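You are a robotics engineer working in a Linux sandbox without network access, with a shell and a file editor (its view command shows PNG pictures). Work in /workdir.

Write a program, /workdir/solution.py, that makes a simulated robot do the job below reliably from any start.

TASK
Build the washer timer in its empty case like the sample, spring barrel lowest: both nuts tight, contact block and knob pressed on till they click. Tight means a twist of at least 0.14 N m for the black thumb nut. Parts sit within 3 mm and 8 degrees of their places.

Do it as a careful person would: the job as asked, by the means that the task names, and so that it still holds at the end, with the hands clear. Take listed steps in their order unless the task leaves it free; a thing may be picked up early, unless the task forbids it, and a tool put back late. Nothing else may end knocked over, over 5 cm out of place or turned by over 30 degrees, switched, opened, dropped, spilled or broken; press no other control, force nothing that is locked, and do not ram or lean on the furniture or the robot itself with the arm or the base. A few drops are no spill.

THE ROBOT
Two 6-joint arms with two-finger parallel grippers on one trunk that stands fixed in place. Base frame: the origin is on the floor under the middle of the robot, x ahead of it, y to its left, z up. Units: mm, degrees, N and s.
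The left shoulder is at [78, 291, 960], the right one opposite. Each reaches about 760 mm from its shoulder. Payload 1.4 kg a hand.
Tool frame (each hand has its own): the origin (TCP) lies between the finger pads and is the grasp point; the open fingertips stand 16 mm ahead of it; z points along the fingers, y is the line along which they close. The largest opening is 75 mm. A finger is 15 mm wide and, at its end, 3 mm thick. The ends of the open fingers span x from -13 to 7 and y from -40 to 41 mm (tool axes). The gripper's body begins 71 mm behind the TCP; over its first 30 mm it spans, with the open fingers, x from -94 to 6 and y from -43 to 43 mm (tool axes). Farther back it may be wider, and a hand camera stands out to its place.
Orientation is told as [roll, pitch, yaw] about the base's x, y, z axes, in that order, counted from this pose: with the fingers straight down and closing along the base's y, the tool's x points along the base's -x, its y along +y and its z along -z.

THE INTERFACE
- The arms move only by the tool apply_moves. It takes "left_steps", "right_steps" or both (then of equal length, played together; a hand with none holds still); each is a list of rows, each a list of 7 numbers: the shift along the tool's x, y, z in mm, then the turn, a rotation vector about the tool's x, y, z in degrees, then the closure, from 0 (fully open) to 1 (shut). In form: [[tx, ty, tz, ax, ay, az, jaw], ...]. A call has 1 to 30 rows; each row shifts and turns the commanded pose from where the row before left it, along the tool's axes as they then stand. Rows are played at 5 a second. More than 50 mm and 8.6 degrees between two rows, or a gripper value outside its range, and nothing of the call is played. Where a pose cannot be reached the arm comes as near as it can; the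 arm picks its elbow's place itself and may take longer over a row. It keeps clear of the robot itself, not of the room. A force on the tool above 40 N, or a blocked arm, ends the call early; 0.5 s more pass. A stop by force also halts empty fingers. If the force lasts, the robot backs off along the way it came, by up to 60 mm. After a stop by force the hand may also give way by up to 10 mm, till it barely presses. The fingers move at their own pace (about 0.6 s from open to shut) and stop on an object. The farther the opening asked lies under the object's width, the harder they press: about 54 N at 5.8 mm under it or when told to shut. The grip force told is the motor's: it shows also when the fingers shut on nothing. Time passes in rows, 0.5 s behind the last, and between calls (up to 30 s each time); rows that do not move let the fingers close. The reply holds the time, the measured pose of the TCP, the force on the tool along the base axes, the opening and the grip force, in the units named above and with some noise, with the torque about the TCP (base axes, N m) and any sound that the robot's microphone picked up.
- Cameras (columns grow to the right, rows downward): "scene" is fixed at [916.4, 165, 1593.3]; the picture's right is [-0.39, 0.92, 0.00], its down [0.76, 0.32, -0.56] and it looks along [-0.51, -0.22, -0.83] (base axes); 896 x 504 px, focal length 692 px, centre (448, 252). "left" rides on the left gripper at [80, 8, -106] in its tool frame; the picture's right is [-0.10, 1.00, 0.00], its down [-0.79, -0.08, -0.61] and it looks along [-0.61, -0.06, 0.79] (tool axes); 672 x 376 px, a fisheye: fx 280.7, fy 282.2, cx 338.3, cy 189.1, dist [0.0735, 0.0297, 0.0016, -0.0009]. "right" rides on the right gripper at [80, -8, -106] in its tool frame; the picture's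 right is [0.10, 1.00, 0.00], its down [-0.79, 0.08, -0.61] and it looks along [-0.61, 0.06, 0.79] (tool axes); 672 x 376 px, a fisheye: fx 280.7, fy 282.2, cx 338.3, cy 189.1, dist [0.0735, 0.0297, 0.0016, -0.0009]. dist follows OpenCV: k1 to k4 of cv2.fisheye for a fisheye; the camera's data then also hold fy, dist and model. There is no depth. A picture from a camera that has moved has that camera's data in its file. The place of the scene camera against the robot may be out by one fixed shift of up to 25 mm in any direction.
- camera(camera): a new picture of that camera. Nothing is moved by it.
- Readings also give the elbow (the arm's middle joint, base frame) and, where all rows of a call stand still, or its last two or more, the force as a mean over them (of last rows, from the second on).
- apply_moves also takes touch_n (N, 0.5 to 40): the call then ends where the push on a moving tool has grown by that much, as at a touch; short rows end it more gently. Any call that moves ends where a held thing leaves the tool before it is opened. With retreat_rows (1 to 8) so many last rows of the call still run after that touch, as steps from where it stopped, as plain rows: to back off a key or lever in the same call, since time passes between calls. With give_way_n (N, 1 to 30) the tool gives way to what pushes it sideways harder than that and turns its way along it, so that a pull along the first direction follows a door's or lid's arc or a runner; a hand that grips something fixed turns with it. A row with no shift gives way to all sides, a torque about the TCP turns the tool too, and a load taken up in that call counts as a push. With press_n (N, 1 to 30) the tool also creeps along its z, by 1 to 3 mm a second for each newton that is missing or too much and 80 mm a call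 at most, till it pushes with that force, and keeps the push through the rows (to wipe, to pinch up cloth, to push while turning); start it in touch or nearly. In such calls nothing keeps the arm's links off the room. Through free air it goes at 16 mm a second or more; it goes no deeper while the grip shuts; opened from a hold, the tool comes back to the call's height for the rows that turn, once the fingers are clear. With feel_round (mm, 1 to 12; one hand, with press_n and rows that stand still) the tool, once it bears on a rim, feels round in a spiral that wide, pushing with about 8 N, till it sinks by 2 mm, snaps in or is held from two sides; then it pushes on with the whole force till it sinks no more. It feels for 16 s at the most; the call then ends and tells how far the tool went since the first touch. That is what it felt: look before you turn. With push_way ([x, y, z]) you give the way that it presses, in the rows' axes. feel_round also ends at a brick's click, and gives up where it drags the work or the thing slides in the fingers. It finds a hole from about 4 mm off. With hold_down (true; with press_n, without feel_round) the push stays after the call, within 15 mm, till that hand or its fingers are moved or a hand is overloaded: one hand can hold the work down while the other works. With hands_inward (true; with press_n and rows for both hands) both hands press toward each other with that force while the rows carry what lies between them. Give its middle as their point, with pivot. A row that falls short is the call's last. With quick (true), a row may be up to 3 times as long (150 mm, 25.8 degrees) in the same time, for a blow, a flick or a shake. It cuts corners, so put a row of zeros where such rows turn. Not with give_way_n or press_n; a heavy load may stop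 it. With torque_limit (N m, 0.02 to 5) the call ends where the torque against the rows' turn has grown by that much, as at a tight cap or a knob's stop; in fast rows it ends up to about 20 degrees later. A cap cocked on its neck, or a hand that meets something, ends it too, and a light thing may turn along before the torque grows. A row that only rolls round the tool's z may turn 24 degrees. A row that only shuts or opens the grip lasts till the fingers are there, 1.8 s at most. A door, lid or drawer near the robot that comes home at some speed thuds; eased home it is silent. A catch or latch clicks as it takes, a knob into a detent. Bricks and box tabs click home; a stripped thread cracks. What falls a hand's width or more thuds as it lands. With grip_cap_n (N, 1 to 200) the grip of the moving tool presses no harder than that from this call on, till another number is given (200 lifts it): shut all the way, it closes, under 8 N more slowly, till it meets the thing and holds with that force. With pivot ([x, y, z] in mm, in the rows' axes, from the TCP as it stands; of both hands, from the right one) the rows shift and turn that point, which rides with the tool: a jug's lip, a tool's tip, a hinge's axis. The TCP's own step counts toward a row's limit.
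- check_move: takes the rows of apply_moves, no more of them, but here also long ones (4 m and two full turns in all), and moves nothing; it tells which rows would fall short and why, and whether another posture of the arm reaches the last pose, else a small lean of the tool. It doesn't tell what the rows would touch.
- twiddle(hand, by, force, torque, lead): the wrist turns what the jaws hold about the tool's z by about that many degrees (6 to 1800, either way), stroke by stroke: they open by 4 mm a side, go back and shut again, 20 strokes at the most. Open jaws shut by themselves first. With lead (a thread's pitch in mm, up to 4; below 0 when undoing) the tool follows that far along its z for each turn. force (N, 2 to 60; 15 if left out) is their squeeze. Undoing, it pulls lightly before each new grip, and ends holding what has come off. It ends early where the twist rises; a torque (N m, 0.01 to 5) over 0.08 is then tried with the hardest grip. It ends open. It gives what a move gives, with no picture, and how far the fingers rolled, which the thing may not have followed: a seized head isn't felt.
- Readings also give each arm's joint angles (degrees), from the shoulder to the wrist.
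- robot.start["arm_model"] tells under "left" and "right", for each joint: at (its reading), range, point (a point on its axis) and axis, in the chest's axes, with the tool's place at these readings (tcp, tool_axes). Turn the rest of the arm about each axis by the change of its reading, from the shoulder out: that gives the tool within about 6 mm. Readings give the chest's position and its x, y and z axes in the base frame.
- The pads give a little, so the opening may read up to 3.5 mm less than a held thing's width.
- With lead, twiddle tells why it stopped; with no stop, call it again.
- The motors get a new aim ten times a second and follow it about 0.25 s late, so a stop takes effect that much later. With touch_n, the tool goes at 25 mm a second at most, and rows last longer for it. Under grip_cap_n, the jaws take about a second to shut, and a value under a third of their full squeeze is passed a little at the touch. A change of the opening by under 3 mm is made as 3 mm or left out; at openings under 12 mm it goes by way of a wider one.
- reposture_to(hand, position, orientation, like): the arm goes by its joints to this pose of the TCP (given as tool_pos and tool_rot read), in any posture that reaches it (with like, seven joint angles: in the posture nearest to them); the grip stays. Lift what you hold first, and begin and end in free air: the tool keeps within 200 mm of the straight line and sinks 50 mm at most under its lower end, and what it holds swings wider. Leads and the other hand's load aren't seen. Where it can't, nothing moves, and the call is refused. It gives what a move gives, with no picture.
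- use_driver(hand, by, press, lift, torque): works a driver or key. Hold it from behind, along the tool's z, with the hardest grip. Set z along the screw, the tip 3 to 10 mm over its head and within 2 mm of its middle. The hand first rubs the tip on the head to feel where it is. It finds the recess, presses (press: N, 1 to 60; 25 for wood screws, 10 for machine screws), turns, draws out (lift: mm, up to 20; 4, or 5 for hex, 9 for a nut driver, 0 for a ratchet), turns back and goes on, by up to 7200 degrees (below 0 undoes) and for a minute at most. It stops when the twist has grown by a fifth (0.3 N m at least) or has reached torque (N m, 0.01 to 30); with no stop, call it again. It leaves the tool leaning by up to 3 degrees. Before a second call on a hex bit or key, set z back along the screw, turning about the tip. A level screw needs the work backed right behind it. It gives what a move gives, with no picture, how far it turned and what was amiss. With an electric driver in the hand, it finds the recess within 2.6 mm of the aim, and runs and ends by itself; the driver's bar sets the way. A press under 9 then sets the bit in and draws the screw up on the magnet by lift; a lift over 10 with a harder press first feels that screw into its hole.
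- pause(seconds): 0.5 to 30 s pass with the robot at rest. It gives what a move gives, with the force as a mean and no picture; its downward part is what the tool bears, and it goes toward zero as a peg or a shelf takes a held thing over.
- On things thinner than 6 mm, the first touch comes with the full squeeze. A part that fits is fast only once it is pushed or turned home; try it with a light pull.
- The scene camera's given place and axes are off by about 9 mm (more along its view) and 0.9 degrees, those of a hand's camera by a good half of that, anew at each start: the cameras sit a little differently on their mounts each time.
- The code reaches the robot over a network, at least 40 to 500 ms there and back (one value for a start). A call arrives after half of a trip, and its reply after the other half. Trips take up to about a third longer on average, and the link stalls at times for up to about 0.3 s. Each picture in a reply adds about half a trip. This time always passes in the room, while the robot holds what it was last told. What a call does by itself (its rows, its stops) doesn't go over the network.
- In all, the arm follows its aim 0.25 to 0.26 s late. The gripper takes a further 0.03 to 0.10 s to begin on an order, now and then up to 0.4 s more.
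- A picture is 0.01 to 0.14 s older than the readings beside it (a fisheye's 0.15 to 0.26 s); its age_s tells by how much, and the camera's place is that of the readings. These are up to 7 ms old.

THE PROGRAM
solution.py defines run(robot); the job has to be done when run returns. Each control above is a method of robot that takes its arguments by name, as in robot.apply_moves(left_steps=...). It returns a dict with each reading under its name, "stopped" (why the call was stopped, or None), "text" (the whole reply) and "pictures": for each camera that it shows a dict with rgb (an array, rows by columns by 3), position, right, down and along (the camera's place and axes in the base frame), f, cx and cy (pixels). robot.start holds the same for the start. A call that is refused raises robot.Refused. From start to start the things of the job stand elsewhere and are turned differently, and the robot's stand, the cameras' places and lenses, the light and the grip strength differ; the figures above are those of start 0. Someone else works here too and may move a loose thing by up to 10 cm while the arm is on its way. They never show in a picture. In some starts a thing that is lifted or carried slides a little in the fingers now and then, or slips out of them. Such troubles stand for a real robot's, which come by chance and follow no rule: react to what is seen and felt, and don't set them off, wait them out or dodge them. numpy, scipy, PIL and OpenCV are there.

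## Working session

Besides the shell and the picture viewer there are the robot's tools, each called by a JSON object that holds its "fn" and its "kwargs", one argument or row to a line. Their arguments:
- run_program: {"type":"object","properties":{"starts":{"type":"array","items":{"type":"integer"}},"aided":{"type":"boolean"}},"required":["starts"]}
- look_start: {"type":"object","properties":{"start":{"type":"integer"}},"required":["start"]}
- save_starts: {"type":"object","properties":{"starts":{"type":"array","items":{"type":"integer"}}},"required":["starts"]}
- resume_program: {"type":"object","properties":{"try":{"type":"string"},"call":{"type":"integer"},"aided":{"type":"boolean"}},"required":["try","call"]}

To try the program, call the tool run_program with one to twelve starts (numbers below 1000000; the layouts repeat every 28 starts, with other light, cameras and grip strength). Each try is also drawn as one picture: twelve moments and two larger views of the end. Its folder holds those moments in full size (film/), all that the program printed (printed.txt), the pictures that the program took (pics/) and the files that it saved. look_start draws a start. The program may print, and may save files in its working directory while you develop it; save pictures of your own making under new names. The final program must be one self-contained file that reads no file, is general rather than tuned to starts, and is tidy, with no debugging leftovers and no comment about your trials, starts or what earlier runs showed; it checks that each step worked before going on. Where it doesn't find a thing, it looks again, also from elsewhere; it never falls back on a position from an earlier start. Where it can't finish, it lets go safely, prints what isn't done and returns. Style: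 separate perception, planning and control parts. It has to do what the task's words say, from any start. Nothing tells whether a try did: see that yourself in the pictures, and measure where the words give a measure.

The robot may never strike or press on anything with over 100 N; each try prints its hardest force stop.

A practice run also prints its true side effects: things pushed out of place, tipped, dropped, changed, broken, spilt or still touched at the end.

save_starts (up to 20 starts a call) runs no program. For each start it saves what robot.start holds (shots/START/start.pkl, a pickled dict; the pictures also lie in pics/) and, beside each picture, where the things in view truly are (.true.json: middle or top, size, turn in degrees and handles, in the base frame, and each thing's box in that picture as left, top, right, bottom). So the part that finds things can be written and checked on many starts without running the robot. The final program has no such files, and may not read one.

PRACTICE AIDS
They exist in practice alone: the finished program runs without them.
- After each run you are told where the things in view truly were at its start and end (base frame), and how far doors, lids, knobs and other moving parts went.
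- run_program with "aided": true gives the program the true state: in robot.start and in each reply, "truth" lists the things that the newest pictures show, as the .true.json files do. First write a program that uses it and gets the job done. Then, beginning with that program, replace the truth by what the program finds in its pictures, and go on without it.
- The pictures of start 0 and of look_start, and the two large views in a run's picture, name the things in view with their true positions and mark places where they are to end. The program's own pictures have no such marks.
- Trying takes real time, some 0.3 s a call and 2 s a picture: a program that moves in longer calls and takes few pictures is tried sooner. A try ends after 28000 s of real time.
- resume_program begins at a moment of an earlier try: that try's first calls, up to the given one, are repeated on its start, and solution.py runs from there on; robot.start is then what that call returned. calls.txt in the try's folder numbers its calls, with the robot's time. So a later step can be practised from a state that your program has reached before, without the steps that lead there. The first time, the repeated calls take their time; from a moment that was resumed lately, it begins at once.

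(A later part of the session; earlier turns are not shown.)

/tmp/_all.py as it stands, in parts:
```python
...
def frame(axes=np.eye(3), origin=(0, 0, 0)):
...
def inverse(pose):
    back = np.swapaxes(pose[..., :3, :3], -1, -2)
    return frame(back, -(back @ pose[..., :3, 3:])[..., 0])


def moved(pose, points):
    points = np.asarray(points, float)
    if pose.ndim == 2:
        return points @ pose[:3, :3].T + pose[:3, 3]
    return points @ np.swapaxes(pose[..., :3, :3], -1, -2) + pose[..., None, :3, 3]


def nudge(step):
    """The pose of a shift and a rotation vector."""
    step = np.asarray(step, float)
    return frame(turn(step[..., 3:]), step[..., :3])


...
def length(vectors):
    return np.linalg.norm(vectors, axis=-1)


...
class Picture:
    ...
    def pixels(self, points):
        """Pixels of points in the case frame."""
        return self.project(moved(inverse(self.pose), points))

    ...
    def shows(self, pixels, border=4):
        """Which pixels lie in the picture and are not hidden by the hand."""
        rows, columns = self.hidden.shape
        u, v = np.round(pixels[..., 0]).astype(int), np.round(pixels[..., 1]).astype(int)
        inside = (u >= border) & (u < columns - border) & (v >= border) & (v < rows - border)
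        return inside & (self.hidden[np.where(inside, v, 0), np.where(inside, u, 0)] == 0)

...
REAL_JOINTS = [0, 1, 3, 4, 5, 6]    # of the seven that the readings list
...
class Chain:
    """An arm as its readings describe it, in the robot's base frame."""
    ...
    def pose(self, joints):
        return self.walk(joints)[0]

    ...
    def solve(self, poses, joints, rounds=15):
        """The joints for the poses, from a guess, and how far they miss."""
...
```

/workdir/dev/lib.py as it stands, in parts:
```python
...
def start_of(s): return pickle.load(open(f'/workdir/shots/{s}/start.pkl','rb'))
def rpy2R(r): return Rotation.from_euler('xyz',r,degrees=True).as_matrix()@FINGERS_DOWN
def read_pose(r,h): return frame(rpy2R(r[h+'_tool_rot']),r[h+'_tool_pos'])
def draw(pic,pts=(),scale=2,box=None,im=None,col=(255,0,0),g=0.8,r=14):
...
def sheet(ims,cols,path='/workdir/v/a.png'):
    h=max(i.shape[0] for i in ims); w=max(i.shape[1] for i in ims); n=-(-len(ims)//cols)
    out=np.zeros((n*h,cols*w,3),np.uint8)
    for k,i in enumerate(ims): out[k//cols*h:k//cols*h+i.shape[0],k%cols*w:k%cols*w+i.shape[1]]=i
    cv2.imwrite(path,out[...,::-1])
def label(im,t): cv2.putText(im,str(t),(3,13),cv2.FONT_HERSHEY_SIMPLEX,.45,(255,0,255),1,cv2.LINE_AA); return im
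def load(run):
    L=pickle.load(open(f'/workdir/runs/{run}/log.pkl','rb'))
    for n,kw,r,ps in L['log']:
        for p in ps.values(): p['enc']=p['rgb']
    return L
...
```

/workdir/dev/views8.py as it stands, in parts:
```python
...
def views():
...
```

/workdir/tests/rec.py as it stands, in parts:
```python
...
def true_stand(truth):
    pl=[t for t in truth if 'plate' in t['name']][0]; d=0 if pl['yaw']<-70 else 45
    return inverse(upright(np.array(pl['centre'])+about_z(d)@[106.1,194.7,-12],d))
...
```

```bash
cd /workdir; head -c 5200 runs/012_start17/printed.txt
```

```text
mount [-5.26  1.07  1.31  0.04  0.1   0.33] 0.8120123072480573
cam 0.80/1099 [ 1.28  2.31 -1.02]
cam 0.77/1076 [-0.31 -0.73  0.96]
cam 0.74/907 [-1.12  0.24  0.07]
barrel cam 0.76/771 [-0.74 -0.39 -0.43] part [-0.11 -0.99 -0.83] 0.77 136
  trim 0.4 down t=23.6 miss [ 0.68  1.18 -0.08] F [-1.8, -1.1, 6.1] w 27.4 0.0
  part [-1.06 -0.2  -0.14] 0.5 111
  shut t=24.7 miss [-2.68 -0.92 -0.61] F [-0.1, -0.5, 6.4] w 12.2 59.0
  held [10.53  0.31 26.85] planned [ 7.6   0.   27.39]
barrel r=0 off [0. 0.] cam 0.80/509 [ 0.2  -0.39 -0.  ] heldfit [ 0.04 -0.22  0.7 ] 0.56 before trim [ 0.21 -1.55] after [-0.98 -0.33  1.47]
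   descent [-0.8  -0.64 -9.14] F [0.2, 1.1, 0.5] IN 7.9
barrel r=0 off [0. 0.] cam 0.79/516 [-0.17 -0.03 -0.38] heldfit [ 0.03 -0.21  0.64] 0.59 before trim [ 0.72 -1.14] after [0.41 0.08 4.43]
   descent [ -1.26  -0.15 -12.01] F [0.5, -1.8, 0.7] IN 5.3
barrel r=1 off [ 0.09 -1.  ] cam 0.78/524 [ 0.06 -0.   -0.13] heldfit [ 0.21 -0.26  0.48] 0.54 before trim [-0.83 -1.01] after [ 0.75 -1.02  2.08]
   descent [-1.08 -0.48 -8.89] F [-0.5, 1.3, 0.9] IN 7.6
barrel r=1.5 off [0.91 1.19] cam 0.77/519 [-0.09  0.06 -0.16] heldfit [ 0.16 -0.3   0.49] 0.53 before trim [ 0.81 -1.59] after [0.81 1.37 5.05]
   descent [1.23 2.19 0.75] F [-0.4, -1.6, 8.5] BLOCKED 5.4
   FEEL [2.72 3.59 0.32] lean 5.0 [1.6, 1.0, 6.2] 16.8 the right tool went since the first touch: [-0.1, -0.2, 0.4]
barrel r=2 off [-1.97 -0.35] cam 0.80/526 [ 0.07  0.09 -0.03] heldfit [ 0.07 -0.35  0.57] 0.52 before trim [ 1.23 -0.61] after [-1.35 -0.95  0.68]
   descent [ -1.47  -0.85 -10.03] F [0.5, -0.7, 1.2] IN 8.0
barrel r=3 off [ 2.53 -1.61] cam 0.78/537 [-0.08 -0.02  0.  ] heldfit [ 0.17 -0.3   0.5 ] 0.53 before trim [ 0.81 -1.95] after [ 1.56 -1.94  1.07]
   descent [ 0.19 -3.02  0.37] F [-0.1, -0.8, 10.2] BLOCKED 8.0
   FEEL [ 0.84 -2.07 -0.79] lean 4.3 [-3.7, -3.3, 7.2] 16.8 the right tool went since the first touch: [-1.9, -1.0, 0.0]
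barrel r=0 off [0. 0.] cam 0.79/508 [-0.08 -0.3  -0.12] heldfit [ 0.04 -0.34  0.6 ] 0.53 before trim [ 1.23 -1.43] after [-0.22 -0.17  0.55]
   descent [ -0.64  -0.51 -11.13] F [0.0, -0.9, 0.9] IN 8.0
  seat t=128.9 miss [0.69 0.96 0.62] F [0.2, -1.2, 3.0] w 11.8 59.4
  TRUE [(array([-0.1, 22.3, 23. ]), array([15., 32.]), 0)] calls 72
white cam 0.67/551 [-0.85 -0.28  0.06] part [-0.04 -0.93  0.23] 0.8 126
  trim 0.9 down t=141.2 miss [-1.11  1.05 -0.84] F [-0.1, -1.0, 3.9] w 24.7 0.0
  part [-1.08 -0.06  0.12] 0.55 109
  shut t=142.4 miss [-2.53 -1.06 -0.92] F [-1.6, -1.2, 4.0] w 9.1 59.5
  held [ 8.11  0.74 19.23] planned [ 5.35 -0.   19.89]
white r=0 off [0. 0.] cam 0.68/1113 [ 0.07 -0.49 -0.4 ] heldfit [0.15 0.1  0.47] 0.28 before trim [ 0.27 -0.12] after [ 0.27 -0.12  3.82]
   descent [ -0.74  -0.28 -10.45] F [0.8, 0.3, 1.2] IN 4.7
white r=0 off [0. 0.] cam 0.70/1114 [ 0.09 -0.18  0.09] heldfit [0.02 0.14 0.48] 0.38 before trim [-0.9   0.14] after [-1.91 -0.81  1.78]
   descent [ -0.45  -0.21 -11.31] F [0.3, 1.1, 1.5] IN 8.1
white r=0 off [0. 0.] cam 0.70/1117 [-0.05 -0.13 -0.08] heldfit [0.06 0.39 0.11] 0.4 before trim [-2.72 -1.61] after [-0.06  1.38  0.83]
   descent [4.3  1.36 1.25] F [-1.1, -0.5, 6.7] BLOCKED 7.7
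   FEEL [4.69 2.76 0.24] lean 5.1 [0.1, 1.0, 6.7] 16.8 the right tool went since the first touch: [0.1, -0.1, 0.0]
white r=1 off [0.61 0.79] cam 0.69/1109 [-0.03 -0.57  0.14] heldfit [0.05 0.25 0.29] 0.34 before trim [1.24 2.58] after [-1.15  0.6   2.78]
   descent [0.88 2.49 1.03] F [-2.1, -0.3, 7.6] BLOCKED 8.3
   FEEL [ 1.74  3.67 -0.06] lean 4.1 [-0.2, -0.1, 8.0] 16.7 the right tool went since the first touch: [0.1, -0.1, 0.0]
white r=1.5 off [-1.48 -0.26] cam 0.69/1125 [-0.04  0.48 -0.09] heldfit [ 0.15 -0.06 -0.07] 0.34 before trim [-2.74 -0.46] after [-1.7   0.63  0.45]
   descent [ -0.29  -0.25 -11.56] F [-0.6, 0.2, 1.0] IN 7.6
white r=2 off [ 1.69 -1.07] cam 0.69/1124 [-0.08 -0.29  0.08] heldfit [0.13 0.17 0.33] 0.33 before trim [0.05 1.55] after [ 1.49 -0.66  0.68]
   descent [ 0.3  -0.91  0.15] F [-2.8, -0.4, 7.1] BLOCKED 7.9
   FEEL [  0.54  -1.33 -15.72] lean 1.0 [-2.1, 0.7, 3.2] 4.6 the right tool went since the first touch: [-1.1, 0.0, -15.4] stopped in row 2 (right hand): it sank and bears again, or is held from two sides; the commanded pose is now the measured one
white r=2 off [-0.52  1.93] cam 0.68/1123 [-0.13  0.25  0.01] heldfit [ 0.06 -0.03  0.28] 0.33 before trim [-0.66  0.01] after [-0.72  2.13  2.31]
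   descent [4.68 3.42 1.04] F [-1.0, -0.7, 5.3] BLOCKED 5.1
   FEEL [6.29 2.16 0.4 ] lean 5.0 [-1.4, 0.6, 6.6] 16.8 the right tool went since the first touch: [0.1, -0.1, 0.3]
white r=3 off [-1.39 -2.66] cam 0.67/1099 [ 0.05 -0.15 -0.14] heldfit [0.23 0.43 0.1 ] 0.4 before trim [ 1.22 -0.13] after [-1.37 -1.23  2.69]
   descent [-0.27 -0.27 -9.6 ] F [0.8, 0.5, 1.3] IN 8.2
white r=0 off [0. 0.] cam 0.68/1121 [-0.06  0.08  0.04] heldfit [0.08 0.3  0.2 ] 0.35 before trim [-0.14  1.86] after [-0.65  0.75  2.93]
   descent [ -0.41  -0.02 -10.66] F [-0.3, -0.1, 2.2] IN 7.9
  seat t=288.5 miss [ 0.14  0.33 -0.56] F [-0.6, 1.1, 3.8] w 8.7 58.8
  TRUE [(array([  7.9, -35.7,  24. ]), array([17., 31.]), 0)] calls 151
[[-0.68 -1.79 -1.05 -1.06 -1.1  -1.08]
 [ 0.51  1.41  1.02  0
```

```bash
cd /workdir; cat > dev/jl.py <<'E'
from lib import *
L=load(sys.argv[1]); side=sys.argv[2]; a,b=int(sys.argv[3]),int(sys.argv[4])
ch=Chain(L['start']['arm_model'][side],np.array([0,0,960.]))
q=np.array(L['start'][side+'_joint angles'])[REAL_JOINTS]; cmd=None; qc=q; qp=q; qcp=q
for i,(n,kw,r,ps) in enumerate(L['log']):
    if n=='reposture_to' and kw['hand']==side: cmd=frame(rpy2R(kw['orientation']),kw['position'])
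    if n=='apply_moves' and side+'_steps' in kw and cmd is not None:
        for row in kw[side+'_steps']: cmd=cmd@nudge(row[:6])
    if side+'_tool_pos' in r and n!='camera':
        q=ch.solve(read_pose(r,side),np.array(r[side+'_joint angles'])[REAL_JOINTS])[0]
        if cmd is not None: qc=ch.solve(cmd,q)[0]
        if a<=i<b: print(i,n[:5],len(kw.get(side+'_steps',[])),'daim',qc-qcp,'dq',q-qp,'lag',qc-q,'F',r[side+'_force'])
        qp=q; qcp=qc
    elif a<=i<b: print(i,n)
print(q)
E
cd dev; python3 jl.py 012_start17 right 84 122
```

```text
84 apply 7 daim [ 0.12 -6.03 -4.06  7.08  0.31  2.  ] dq [ 0.01 -2.84 -1.94  5.34  0.19  0.93] lag [ 0.35 -1.76 -1.21  0.64  0.91  0.56] F [0.4, -0.1, -1.2]
85 apply 5 daim [ 0.02  4.45  2.94 -4.09  0.01 -1.96] dq [ 0.09  1.19  0.89 -2.35  0.05 -0.38] lag [ 0.28  1.5   0.83 -1.1   0.87 -1.02] F [-0.1, 1.1, 0.9]
86 camera
87 apply 3 daim [-0.   -0.07 -0.   -0.23  0.07  0.11] dq [-0.    0.23 -0.12  0.09  0.02 -0.01] lag [ 0.29  1.2   0.96 -1.42  0.91 -0.9 ] F [-0.1, -0.2, 0.4]
88 apply 4 daim [ 0.    0.   -0.    0.01 -0.04  0.  ] dq [ 0.01  0.02 -0.01 -0.    0.    0.01] lag [ 0.27  1.18  0.97 -1.4   0.87 -0.91] F [-0.3, -0.7, 0.4]
89 apply 4 daim [-0.    0.   -0.    0.    0.04 -0.  ] dq [-0.03  0.15  0.03 -0.04 -0.02 -0.14] lag [ 0.31  1.03  0.94 -1.35  0.92 -0.77] F [-0.3, -0.4, 0.0]
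90 apply 8 daim [ 0.02  1.83  0.84 -1.86 -0.16  0.02] dq [ 0.06  1.64  0.61 -2.45  0.1  -0.03] lag [ 0.27  1.22  1.16 -0.76  0.66 -0.71] F [0.3, 1.1, 1.5]
91 apply 7 daim [-1.23 -6.19 -3.76  6.15 -1.97  1.85] dq [-0.5  -3.17 -1.31  4.63 -0.54  0.49] lag [-0.45 -1.8  -1.28  0.76 -0.77  0.65] F [-0.4, -0.2, -2.0]
92 apply 4 daim [ 1.21  4.54  2.94 -4.09  2.02 -1.96] dq [ 0.4   1.38  1.33 -2.7   0.53 -0.43] lag [ 0.36  1.36  0.32 -0.63  0.73 -0.88] F [-0.1, 0.3, 1.7]
93 camera
94 apply 3 daim [-0.   -0.   -0.   -0.99 -0.    0.03] dq [ 0.01  0.03 -0.   -0.57 -0.03 -0.21] lag [ 0.35  1.33  0.33 -1.05  0.76 -0.64] F [-0.2, -0.4, 0.5]
95 apply 4 daim [-0.04 -0.    0.   -0.17 -2.22  0.  ] dq [ 0.03 -0.01  0.02 -0.32 -0.64 -0.  ] lag [ 0.28  1.34  0.31 -0.9  -0.82 -0.63] F [0.3, -1.4, 0.9]
96 apply 4 daim [-0.    0.   -0.    0.    2.11 -0.  ] dq [-0.03  0.01  0.04 -0.09  0.1   0.04] lag [ 0.31  1.33  0.27 -0.81  1.19 -0.68] F [0.8, -0.4, 2.2]
97 apply 7 daim [ 0.02  1.42  1.46 -2.16 -0.45  0.02] dq [ 0.14  0.18  0.28 -1.47  0.8  -0.05] lag [ 0.19  2.58  1.45 -1.51 -0.06 -0.6 ] F [-1.1, -0.5, 6.7]
98 apply 2 daim [-0. -0.  0. -0. -0. -0.] dq [ 0.51 -1.91  4.95 -6.55  1.39 -0.51] lag [-0.32  4.49 -3.5   5.04 -1.45 -0.09] F [0.1, 1.0, 6.7]
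99 repos 0 daim [ 0.24 -4.66  3.58 -5.21  1.35 -0.01] dq [-0.1  -0.08  0.01 -0.07  0.18  0.25] lag [ 0.02 -0.09  0.07 -0.1  -0.28 -0.35] F [-0.8, 0.2, 4.1]
100 apply 6 daim [-1.42  1.94 -7.99 12.68 -2.82  1.93] dq [-1.02  0.46 -6.43 11.37 -2.45  0.73] lag [-0.39  1.39 -1.49  1.2  -0.66  0.86] F [-3.5, -1.5, 0.6]
101 apply 5 daim [ 1.27  1.49  0.43 -3.79  2.04  0.08] dq [ 0.68  1.45 -0.1  -1.98  0.44  0.33] lag [ 0.2   1.43 -0.96 -0.61  0.95  0.62] F [-3.4, -1.2, 1.2]
102 camera
103 apply 4 daim [0.   0.   0.   1.93 0.45 0.  ] dq [-0.02  0.14  0.    0.47  0.47  0.14] lag [ 0.22  1.29 -0.96  0.85  0.92  0.47] F [-3.3, -2.0, 2.1]
104 apply 3 daim [-0.    0.   -0.   -0.02 -0.16 -0.  ] dq [ 0.01  0.03 -0.03  0.05  0.03 -0.06] lag [ 0.21  1.26 -0.93  0.78  0.72  0.53] F [-2.3, -1.8, 1.3]
105 apply 4 daim [ 0.    0.   -0.    0.01 -2.08 -0.  ] dq [ 0.    0.05  0.    0.4  -0.57  0.1 ] lag [ 0.21  1.21 -0.93  0.4  -0.79  0.43] F [-2.2, -2.0, 0.7]
106 apply 8 daim [ 0.02  1.78  2.85 -3.71  0.01  0.02] dq [ 0.05  0.31  0.35 -1.47 -0.09 -0.02] lag [ 0.18  2.68  1.56 -1.85 -0.69  0.47] F [-2.1, -0.3, 7.6]
107 apply 2 daim [-0. -0.  0. -0. -0. -0.] dq [ 0.19 -2.16  5.21 -6.56  0.97  0.49] lag [-0.01  4.84 -3.65  4.71 -1.65 -0.02] F [-0.2, -0.1, 8.0]
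108 repos 0 daim [-0.07 -4.99  3.73 -4.77  1.56 -0.08] dq [-0.02 -0.07  0.13 -0.32  0.23  0.27] lag [-0.06 -0.08 -0.05  0.25 -0.33 -0.36] F [-0.5, 1.5, 2.1]
109 apply 6 daim [-1.16  1.81 -7.06 10.38 -1.83 -2.01] dq [-0.88  0.29 -5.75  9.66 -1.67 -1.63] lag [-0.34  1.45 -1.37  0.97 -0.49 -0.74] F [-2.7, -1.8, 0.4]
110 apply 5 daim [ 1.26  1.03  3.43 -4.04  2.04  2.06] dq [ 0.58  1.15  1.18 -1.97  0.68  0.64] lag [ 0.34  1.33  0.89 -1.09  0.88  0.67] F [-0.2, -0.1, 2.0]
111 camera
112 apply 3 daim [-0.02  0.   -0.   -0.49  0.09  0.  ] dq [-0.04  0.11  0.04 -0.44 -0.1  -0.06] lag [ 0.35  1.22  0.85 -1.14  1.06  0.74] F [0.8, -0.3, -0.6]
113 apply 4 daim [-0.04  0.   -0.   -0.24 -0.11 -0.  ] dq [ 0.03  0.04  0.17 -0.66  0.05  0.02] lag [ 0.28  1.18  0.67 -0.71  0.9   0.72] F [0.6, 0.4, 1.5]
114 apply 3 daim [-0.    0.   -0.    0.    0.11  0.  ] dq [ 0.01  0.02  0.05 -0.06  0.    0.01] lag [ 0.27  1.16  0.63 -0.65  1.01  0.71] F [0.3, -0.8, 0.8]
115 apply 7 daim [ 0.02  1.56  0.99 -2.34 -0.26  0.02] dq [ 0.03  1.42  0.82 -2.54  0.43 -0.01] lag [ 0.26  1.3   0.8  -0.45  0.33  0.74] F [-0.6, 0.2, 1.0]
116 apply 7 daim [-1.26 -5.89 -4.41  7.04 -1.86 -2.12] dq [-0.58 -2.67 -2.57  5.79 -0.89 -0.44] lag [-0.42 -1.92 -1.04  0.79 -0.64 -0.94] F [-0.3, -0.5, -0.3]
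117 apply 4 daim [-0.2   4.73  2.55 -3.96  1.94 -0.21] dq [-0.11  1.74  0.39 -2.35  0.22 -0.28] lag [-0.51  1.06  1.12 -0.81  1.08 -0.87] F [0.0, 0.9, 0.9]
118 camera
119 apply 4 daim [ 0.09 -0.   -0.21  1.94  0.14 -0.  ] dq [-0.03  0.06  0.18  0.23  0.24 -0.02] lag [-0.39  1.    0.72  0.9   0.98 -0.85] F [0.6, 0.3, 0.5]
120 apply 4 daim [ 0.    0.   -0.   -2.34 -0.23  0.  ] dq [-0.06  0.01 -0.05 -0.29  0.   -0.01] lag [-0.33  0.99  0.77 -1.15  0.75 -0.84] F [-0.2, 0.0, 1.2]
121 apply 4 daim [ 0.   -0.    0.    0.06 -2.19 -0.  ] dq [-0.02 -0.04  0.12 -0.3  -0.7  -0.1 ] lag [-0.31  1.03  0.65 -0.78 -0.74 -0.74] F [0.0, 0.1, 1.1]
[ 25.6   37.88  87.35  34.91 113.12  48.95]
```

```bash
cd /workdir; ls runs; for r in runs/*; do echo $r $(ls $r/pics 2>/dev/null | wc -l) $(ls $r | tr '\n' ' '); done; cat dev/views8.py; cat shots/17/pics/000_scene.true.json | python3 -c "
import json,sys
for t in json.load(sys.stdin)['things'][:12]: print(t)"
```

```text
003_start8
004_start8
005_start0
005_start17
005_start24
005_start8
006_start17
006_start8
007_start8
008_start8
009_start17
010_start24
011_start17
012_start17
runs/003_start8 8 calls.txt film film.png pics printed.txt solution.py
runs/004_start8 46 calls.txt film film.png log.pkl pics printed.txt solution.py
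runs/005_start0 54 calls.txt film film.png pics printed.txt solution.py
runs/005_start17 54 calls.txt film film.png log.pkl pics printed.txt solution.py
runs/005_start24 32 calls.txt film film.png log.pkl pics printed.txt solution.py
runs/005_start8 38 calls.txt film film.png log.pkl pics printed.txt solution.py
runs/006_start17 6 calls.txt film film.png pics printed.txt solution.py
runs/006_start8 24 calls.txt film film.png log.pkl pics printed.txt solution.py
runs/007_start8 16 calls.txt film film.png log.pkl pics printed.txt solution.py
runs/008_start8 30 calls.txt film film.png log.pkl pics printed.txt solution.py
runs/009_start17 32 calls.txt film film.png log.pkl pics printed.txt solution.py
runs/010_start24 88 calls.txt film film.png log.pkl out.pkl pics printed.txt solution.py
runs/011_start17 16 calls.txt film film.png log.pkl pics printed.txt solution.py
runs/012_start17 56 calls.txt film film.png log.pkl pics printed.txt solution.py
import sys; sys.path.insert(0,'/workdir/dev')
from lib import *
exec(open('/workdir/tests/rec.py').read())
def views():
    if os.path.exists('/tmp/views8.pkl'):
        return [(lambda p:(setattr(p,'pose',T),p.hide_hand(M,75),p)[2])(Picture(d)) for d,T,M in pickle.load(open('/tmp/views8.pkl','rb'))]
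    out=[]; h='right'
    for run in ('005_start8','004_start8'):
        L=pickle.load(open(f'/workdir/runs/{run}/log.pkl','rb')); stand=true_stand(L['start']['truth'])
        ch=Chain(L['start']['arm_model'][h],np.array([0,0,960.])); M=inverse(read_pose(L['start'],h))@Picture(L['start']['pictures'][h]).told
        if run[2]=='5': m=ArmModel(ch,stand)
        E=[e for e in L['log'] if e['kind']=='pic' and e['c']==h][:16 if run[2]=='5' else 12]; P=[Picture(e['p']) for e in E]; mount=fit_mount(P,M).pose; A=adjoint(inverse(mount))
        for k,(e,p) in enumerate(zip(E,P)):
            q=ch.solve(p.told@inverse(M),np.array(e['r'][h+'_joint angles'])[REAL_JOINTS])[0]
            p.pose=m.tool(q)@mount; p.hide_hand(mount,75)
            if k<2 and run[2]=='5': p.pose=search_camera(p,A@m.doubt_at(q)@A.T)
            f=fit_camera(p,spread(5,2),reaches=(8,5,3,2,1.5,1.5))
            if f.support>.6: m.learn(q,f.pose@inverse(mount),A.T@f.information@A); out.append((e['p'],f.pose,mount))
    pickle.dump(out,open('/tmp/views8.pkl','wb')); return views()
{'name': 'spring barrel', 'centre': [388.0, -156.0, 746.0], 'size': [38.0, 38.0, 17.0], 'yaw': 52.0, 'tilt': 0, 'foot_top_z': [738.0, 755.0], 'box': [318, 314, 347, 342]}
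{'name': 'white gear', 'centre': [453.0, 14.0, 745.0], 'size': [28.0, 28.0, 14.0], 'yaw': 160.0, 'tilt': 0, 'foot_top_z': [738.0, 752.0], 'box': [458, 324, 481, 343]}
{'name': 'yellow gear', 'centre': [488.0, 306.0, 742.0], 'size': [34.0, 34.0, 14.0], 'yaw': 91.0, 'tilt': 0, 'foot_top_z': [735.0, 749.0], 'box': [661, 288, 688, 310]}
{'name': 'blue gear', 'centre': [403.0, 106.0, 745.0], 'size': [38.0, 38.0, 14.0], 'yaw': -22.0, 'tilt': 0, 'foot_top_z': [738.0, 752.0], 'box': [504, 277, 533, 300]}
{'name': 'brass gear', 'centre': [514.0, 66.0, 743.0], 'size': [46.0, 46.0, 10.0], 'yaw': 90.0, 'tilt': 0, 'foot_top_z': [738.0, 748.0], 'box': [506, 342, 543, 375]}
{'name': 'switch cam', 'centre': [366.0, 193.0, 742.0], 'size': [25.0, 25.0, 8.0], 'yaw': 38.0, 'tilt': 0, 'foot_top_z': [738.0, 746.0], 'box': [554, 247, 573, 263]}
{'name': 'timer top plate', 'centre': [386.0, -285.0, 750.0], 'size': [142.0, 40.0, 4.0], 'yaw': -90.0, 'tilt': 0, 'foot_top_z': [748.0, 752.0], 'box': [174, 322, 291, 377]}
{'name': 'contact block', 'centre': [558.0, 171.0, 744.0], 'size': [28.0, 12.0, 30.0], 'yaw': -121.0, 'tilt': 90, 'foot_top_z': [738.0, 750.0], 'box': [601, 349, 626, 376]}
{'name': 'black thumb nut', 'centre': [399.0, -75.0, 744.0], 'size': [20.0, 20.0, 12.0], 'yaw': 106.0, 'tilt': 0, 'foot_top_z': [738.0, 750.0], 'box': [386, 309, 401, 325]}
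{'name': 'black thumb nut', 'centre': [386.0, -2.0, 744.0], 'size': [20.0, 20.0, 12.0], 'yaw': 87.0, 'tilt': 0, 'foot_top_z': [738.0, 750.0], 'box': [435, 289, 450, 304]}
{'name': 'timer knob', 'centre': [447.0, 251.0, 744.0], 'size': [32.0, 32.0, 19.0], 'yaw': 129.0, 'tilt': 0, 'foot_top_z': [735.0, 754.0], 'box': [613, 272, 638, 297]}
{'name': 'soldering gun plug', 'centre': [618.0, 525.0, 773.0], 'size': [24.0, 16.0, 22.0], 'yaw': -99.0, 'tilt': 0, 'foot_top_z': [762.0, 784.0], 'box': [864, 304, 892, 323]}
```

```bash
cd /workdir/dev; cat > c1.py <<'E'
from views8 import *
V=views(); S=start_of(8); truth=json.load(open('/workdir/shots/8/pics/000_scene.true.json'))['things']; stand=true_stand(truth)
ims=[]
for name,c in (('knob',None),('contact',None),('sampleknob',(8,-176,65)),('sampleblock',(8-35,-176,35))):
    if c is None: c=moved(stand,[t for t in truth if name in t['name']][0]['centre'])
    c=np.array(c,float)
    ds=[(length(p.pose[:3,3]-c),k) for k,p in enumerate(V) if p.shows(p.pixels(c[None]),25)[0] and moved(inverse(p.pose),c)[2]>0]
    for d,k in sorted(ds)[:5]:
        p=V[k]; u=p.pixels(c[None])[0]; r=30*281/d
        im=draw(p,[],150/r,(u[0]-r,u[1]-r,u[0]+r,u[1]+r)); ims.append(label(np.ascontiguousarray(im[::-1,::-1]),f'{name} {k} d{d:.0f}'))
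sheet(ims,5)
E
python3 c1.py
```

```text
(no output)
```

View /workdir/v/a.png

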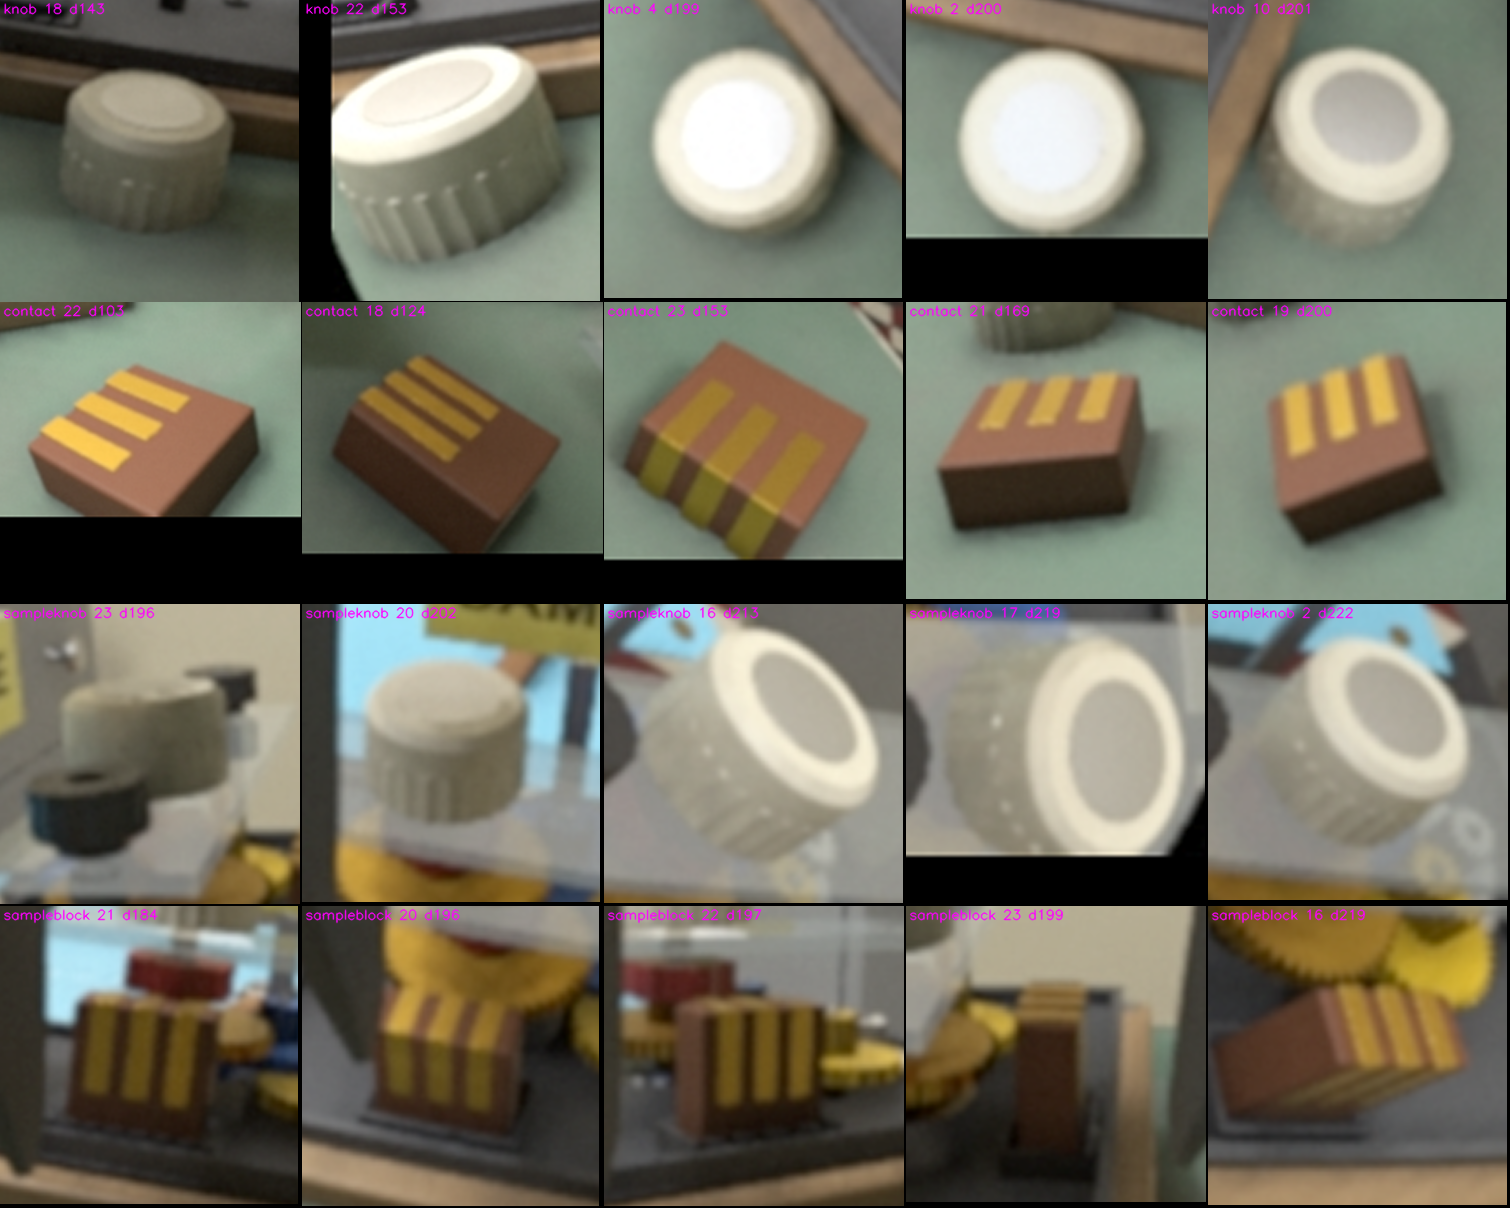

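```bash
cd /workdir/dev; python3 reach.py; python3 - <<'E'
from lib import *
S=start_of(0)
for h in ('left','right'):
    c=Chain(S['arm_model'][h],np.array([0,0,960.])); print(c.at,c.limits.tolist()); print(c.points); print(c.axes); print(c.tool)
E
```

```text
0 [588 -34] 45 postR 48/31 postL 21/23 shaft 28/24 white 42/30 blue 35/29 pocket 27/17 plate 99/26 mid 34/26 | 0/17 0/0 0/31 0/2 11/3 0/0 0/36 31/0 58/23 0/16
1 [553   1] 45 postR 36/28 postL 11/21 shaft 18/22 white 31/26 blue 24/26 pocket 16/15 plate 99/19 mid 23/24 | 0/23 0/10 2/0 0/13 0/28 0/0 23/7 0/0 40/16 0/23
2 [553 142] 45 postR 22/44 postL  0/43 shaft  4/42 white 17/45 blue 12/46 pocket  1/34 plate 43/28 mid 10/43 | 0/43 0/53 0/22 0/28 0/29 18/25 7/25 0/16 6/11 0/39
3 [552 140] 45 postR 22/44 postL  0/42 shaft  4/41 white 17/44 blue 12/46 pocket  1/33 plate 43/27 mid 10/42 | 0/56 0/50 0/48 0/46 0/29 0/15 0/99 0/64 12/26 0/28
4 [588 107] 45 postR 32/46 postL  8/43 shaft 15/43 white 27/47 blue 21/47 pocket 12/35 plate 57/32 mid 20/44 | 0/34 0/46 16/17 0/99 0/47 0/34 0/27 0/10 38/45 0/23
5 [624  71] 45 postR 43/50 postL 19/44 shaft 25/44 white 38/50 blue 32/50 pocket 22/36 plate 99/38 mid 30/46 | 0/36 0/55 0/22 19/21 0/41 48/42 0/7 0/26 0/16 0/32
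6 [588  36] 45 postR 39/38 postL 14/32 shaft 21/33 white 34/37 blue 27/37 pocket 19/25 plate 99/28 mid 26/34 | 3/39 0/40 0/16 0/1 0/41 0/15 21/16 9/3 26/49 0/21
7 [518  36] 45 postR 26/24 postL  0/21 shaft  7/20 white 20/24 blue 14/24 pocket  5/13 plate 54/13 mid 13/22 | 0/26 0/8 0/8 0/28 0/27 0/39 0/2 28/6 0/0 0/0
8 [ 392 -290] 0 postR 61/ 0 postL 34/ 0 shaft 41/ 0 white 56/ 0 blue 48/ 0 pocket 37/ 0 plate 99/ 0 mid 46/ 0 | 0/0 14/0 67/0 0/0 21/0 0/0 53/0 99/0 99/0 41/0
9 [550  71] 45 postR 28/34 postL  2/31 shaft 10/30 white 23/34 blue 17/35 pocket  7/23 plate 54/22 mid 15/32 | 0/30 0/55 29/51 0/3 0/31 0/38 0/0 0/30 0/39 0/13
10 [553 -69] 45 postR 46/22 postL 19/13 shaft 26/14 white 40/20 blue 32/19 pocket 26/ 6 plate 99/18 mid 32/16 | 47/3 0/0 0/18 0/0 0/0 7/0 6/24 0/0 0/0 27/28
11 [482   1] 45 postR 23/14 postL  0/ 9 shaft  4/ 9 white 17/13 blue 11/13 pocket  3/ 0 plate 54/ 3 mid 10/11 | 0/0 0/8 0/0 0/0 0/20 0/21 0/9 0/0 0/0 0/27
12 [553 -69] 45 postR 46/22 postL 19/13 shaft 26/14 white 40/20 blue 32/19 pocket 26/ 6 plate 99/18 mid 32/16 | 20/0 0/24 0/7 48/0 27/30 0/0 7/0 99/1 0/0 0/0
13 [553  71] 45 postR 29/35 postL  3/31 shaft 11/31 white 23/35 blue 17/35 pocket  8/23 plate 55/22 mid 16/32 | 0/42 0/9 0/24 0/59 0/35 0/26 0/14 0/1 27/4 0/36
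14 [588 107] 45 postR 32/46 postL  8/43 shaft 15/43 white 27/47 blue 21/47 pocket 12/35 plate 57/32 mid 20/44 | 28/22 0/18 2/11 0/46 0/36 0/69 0/99 0/27 42/99 0/39
15 [492 -90] 0 postR 34/ 0 postL 16/ 9 shaft 21/ 3 white 30/ 0 blue 27/ 3 pocket 15/ 0 plate 44/ 0 mid 24/ 1 | 21/26 0/60 0/53 0/15 0/33 2/0 0/4 7/20 13/0 0/0
16 [482   1] 45 postR 23/14 postL  0/ 9 shaft  4/ 9 white 17/13 blue 11/13 pocket  3/ 0 plate 54/ 3 mid 10/11 | 14/26 0/15 30/11 0/29 0/0 17/0 0/6 4/0 0/0 0/2
17 [492 -90] 0 postR 34/ 0 postL 16/ 9 shaft 21/ 3 white 30/ 0 blue 27/ 3 pocket 15/ 0 plate 44/ 0 mid 24/ 1 | 19/0 1/5 0/68 0/12 7/23 0/23 8/48 6/0 0/0 0/45
18 [482   1] 45 postR 23/14 postL  0/ 9 shaft  4/ 9 white 17/13 blue 11/13 pocket  3/ 0 plate 54/ 3 mid 10/11 | 0/0 0/21 0/0 0/13 0/17 25/0 8/0 0/0 10/0 0/6
19 [492 -90] 0 postR 34/ 0 postL 16/ 9 shaft 21/ 3 white 30/ 0 blue 27/ 3 pocket 15/ 0 plate 44/ 0 mid 24/ 1 | 0/3 0/55 1/24 12/17 5/51 33/0 15/0 0/0 0/0 0/37
20 [ 588 -104] 45 postR 60/27 postL 30/16 shaft 38/18 white 53/25 blue 44/23 pocket 37/11 plate 99/25 mid 43/20 | 0/17 21/0 3/0 38/0 17/6 4/23 57/8 0/0 99/23 0/0
21 [ 342 -390] 0 postR 99/ 0 postL 50/ 0 shaft 60/ 0 white 99/ 0 blue 99/ 0 pocket 56/ 0 plate 99/ 0 mid 67/ 0 | 11/0 41/0 27/0 40/0 0/0 99/0 0/0 99/0 99/0 0/0
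22 [553  72] 45 postR 28/35 postL  3/31 shaft 11/31 white 23/35 blue 17/35 pocket  8/24 plate 55/23 mid 16/32 | 23/17 0/39 0/50 0/24 0/34 0/38 0/0 0/10 0/4 0/56
23 [ 392 -290] 0 postR 61/ 0 postL 34/ 0 shaft 41/ 0 white 56/ 0 blue 48/ 0 pocket 37/ 0 plate 99/ 0 mid 46/ 0 | 0/0 0/0 18/0 32/0 0/0 26/0 0/0 0/0 18/0 0/0
24 [ 392 -290] 0 postR 61/ 0 postL 34/ 0 shaft 41/ 0 white 56/ 0 blue 48/ 0 pocket 37/ 0 plate 99/ 0 mid 46/ 0 | 0/8 15/0 0/0 0/0 24/0 18/0 9/0 26/0 29/0 0/0
25 [518  36] 45 postR 26/24 postL  0/21 shaft  7/20 white 20/24 blue 14/24 pocket  5/13 plate 54/13 mid 13/22 | 0/30 0/4 36/39 0/43 0/24 9/0 0/28 0/40 0/2 0/0
26 [ 344 -390] 0 postR 99/ 0 postL 50/ 0 shaft 60/ 0 white 99/ 0 blue 99/ 0 pocket 56/ 0 plate 99/ 0 mid 68/ 0 | 21/0 38/0 28/0 0/0 0/0 33/0 39/0 0/0 99/0 28/0
27 [553   1] 45 postR 36/28 postL 11/21 shaft 18/22 white 31/26 blue 24/26 pocket 16/15 plate 99/19 mid 23/24 | 0/19 0/7 0/0 0/25 0/24 23/1 0/5 0/0 40/3 0/0
[27.51  9.28 94.48 76.16 89.16 26.75] [[-148.0, 173.0], [-88.0, 118.0], [2.0, 175.0], [-88.0, 88.0], [2.0, 178.0], [-118.0, 118.0]]
[[  60.   300.   919.1]
 [  77.7  290.7  960. ]
 [ 115.5  271.1 1220.5]
 [ 339.2  154.6 1220.5]
 [ 374.4  136.3 1146.6]
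 [ 339.1  154.1 1111.2]]
[[ 0.    0.   -1.  ]
 [ 0.46  0.89  0.  ]
 [ 0.46  0.89  0.  ]
 [ 0.46  0.89  0.  ]
 [ 0.89 -0.46  0.  ]
 [ 0.01  0.01  1.  ]]
[[ -1.     0.01  -0.01 294.4 ]
 [  0.01   1.    -0.01 152.9 ]
 [  0.01  -0.01  -1.   980.5 ]
 [  0.     0.     0.     1.  ]]
[28.11 10.08 93.5  76.15 89.34 27.29] [[-148.0, 173.0], [-88.0, 118.0], [2.0, 175.0], [-88.0, 88.0], [2.0, 178.0], [-118.0, 118.0]]
[[  60.  -300.   919.1]
 [  77.6 -290.6  960. ]
 [ 118.4 -268.8 1219.9]
 [ 340.9 -149.9 1220.7]
 [ 376.1 -131.2 1146.9]
 [ 341.2 -149.4 1111.4]]
[[ 0.    0.    1.  ]
 [-0.47  0.88  0.  ]
 [-0.47  0.88  0.  ]
 [-0.47  0.88  0.  ]
 [-0.88 -0.47 -0.  ]
 [-0.    0.01 -1.  ]]
[[  -1.     -0.01   -0.    297.  ]
 [  -0.01    1.      0.01 -148.4 ]
 [   0.      0.01   -1.    980.5 ]
 [   0.      0.      0.      1.  ]]
```

```bash
cd /workdir/dev; cat > c2.py <<'E'
from views8 import *
V=views()
ims=[]
for name,c,n in (('plate',(-106,-195,12),6),('sample',(8,-198,55),3)):
    c=np.array(c,float)
    ds=[(length(p.pose[:3,3]-c),k) for k,p in enumerate(V) if p.shows(p.pixels(c[None]),50)[0] and moved(inverse(p.pose),c)[2]>0]
    for d,k in sorted(ds)[:n]:
        p=V[k]; u=p.pixels(c[None])[0]; r=90*281/d
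        im=draw(p,[],260/r,(u[0]-r,u[1]-r*.8,u[0]+r,u[1]+r*.8)); ims.append(label(np.ascontiguousarray(im[::-1,::-1]),f'{name} {k} d{d:.0f}'))
sheet(ims,3)
E
python3 c2.py
```

```text
(no output)
```

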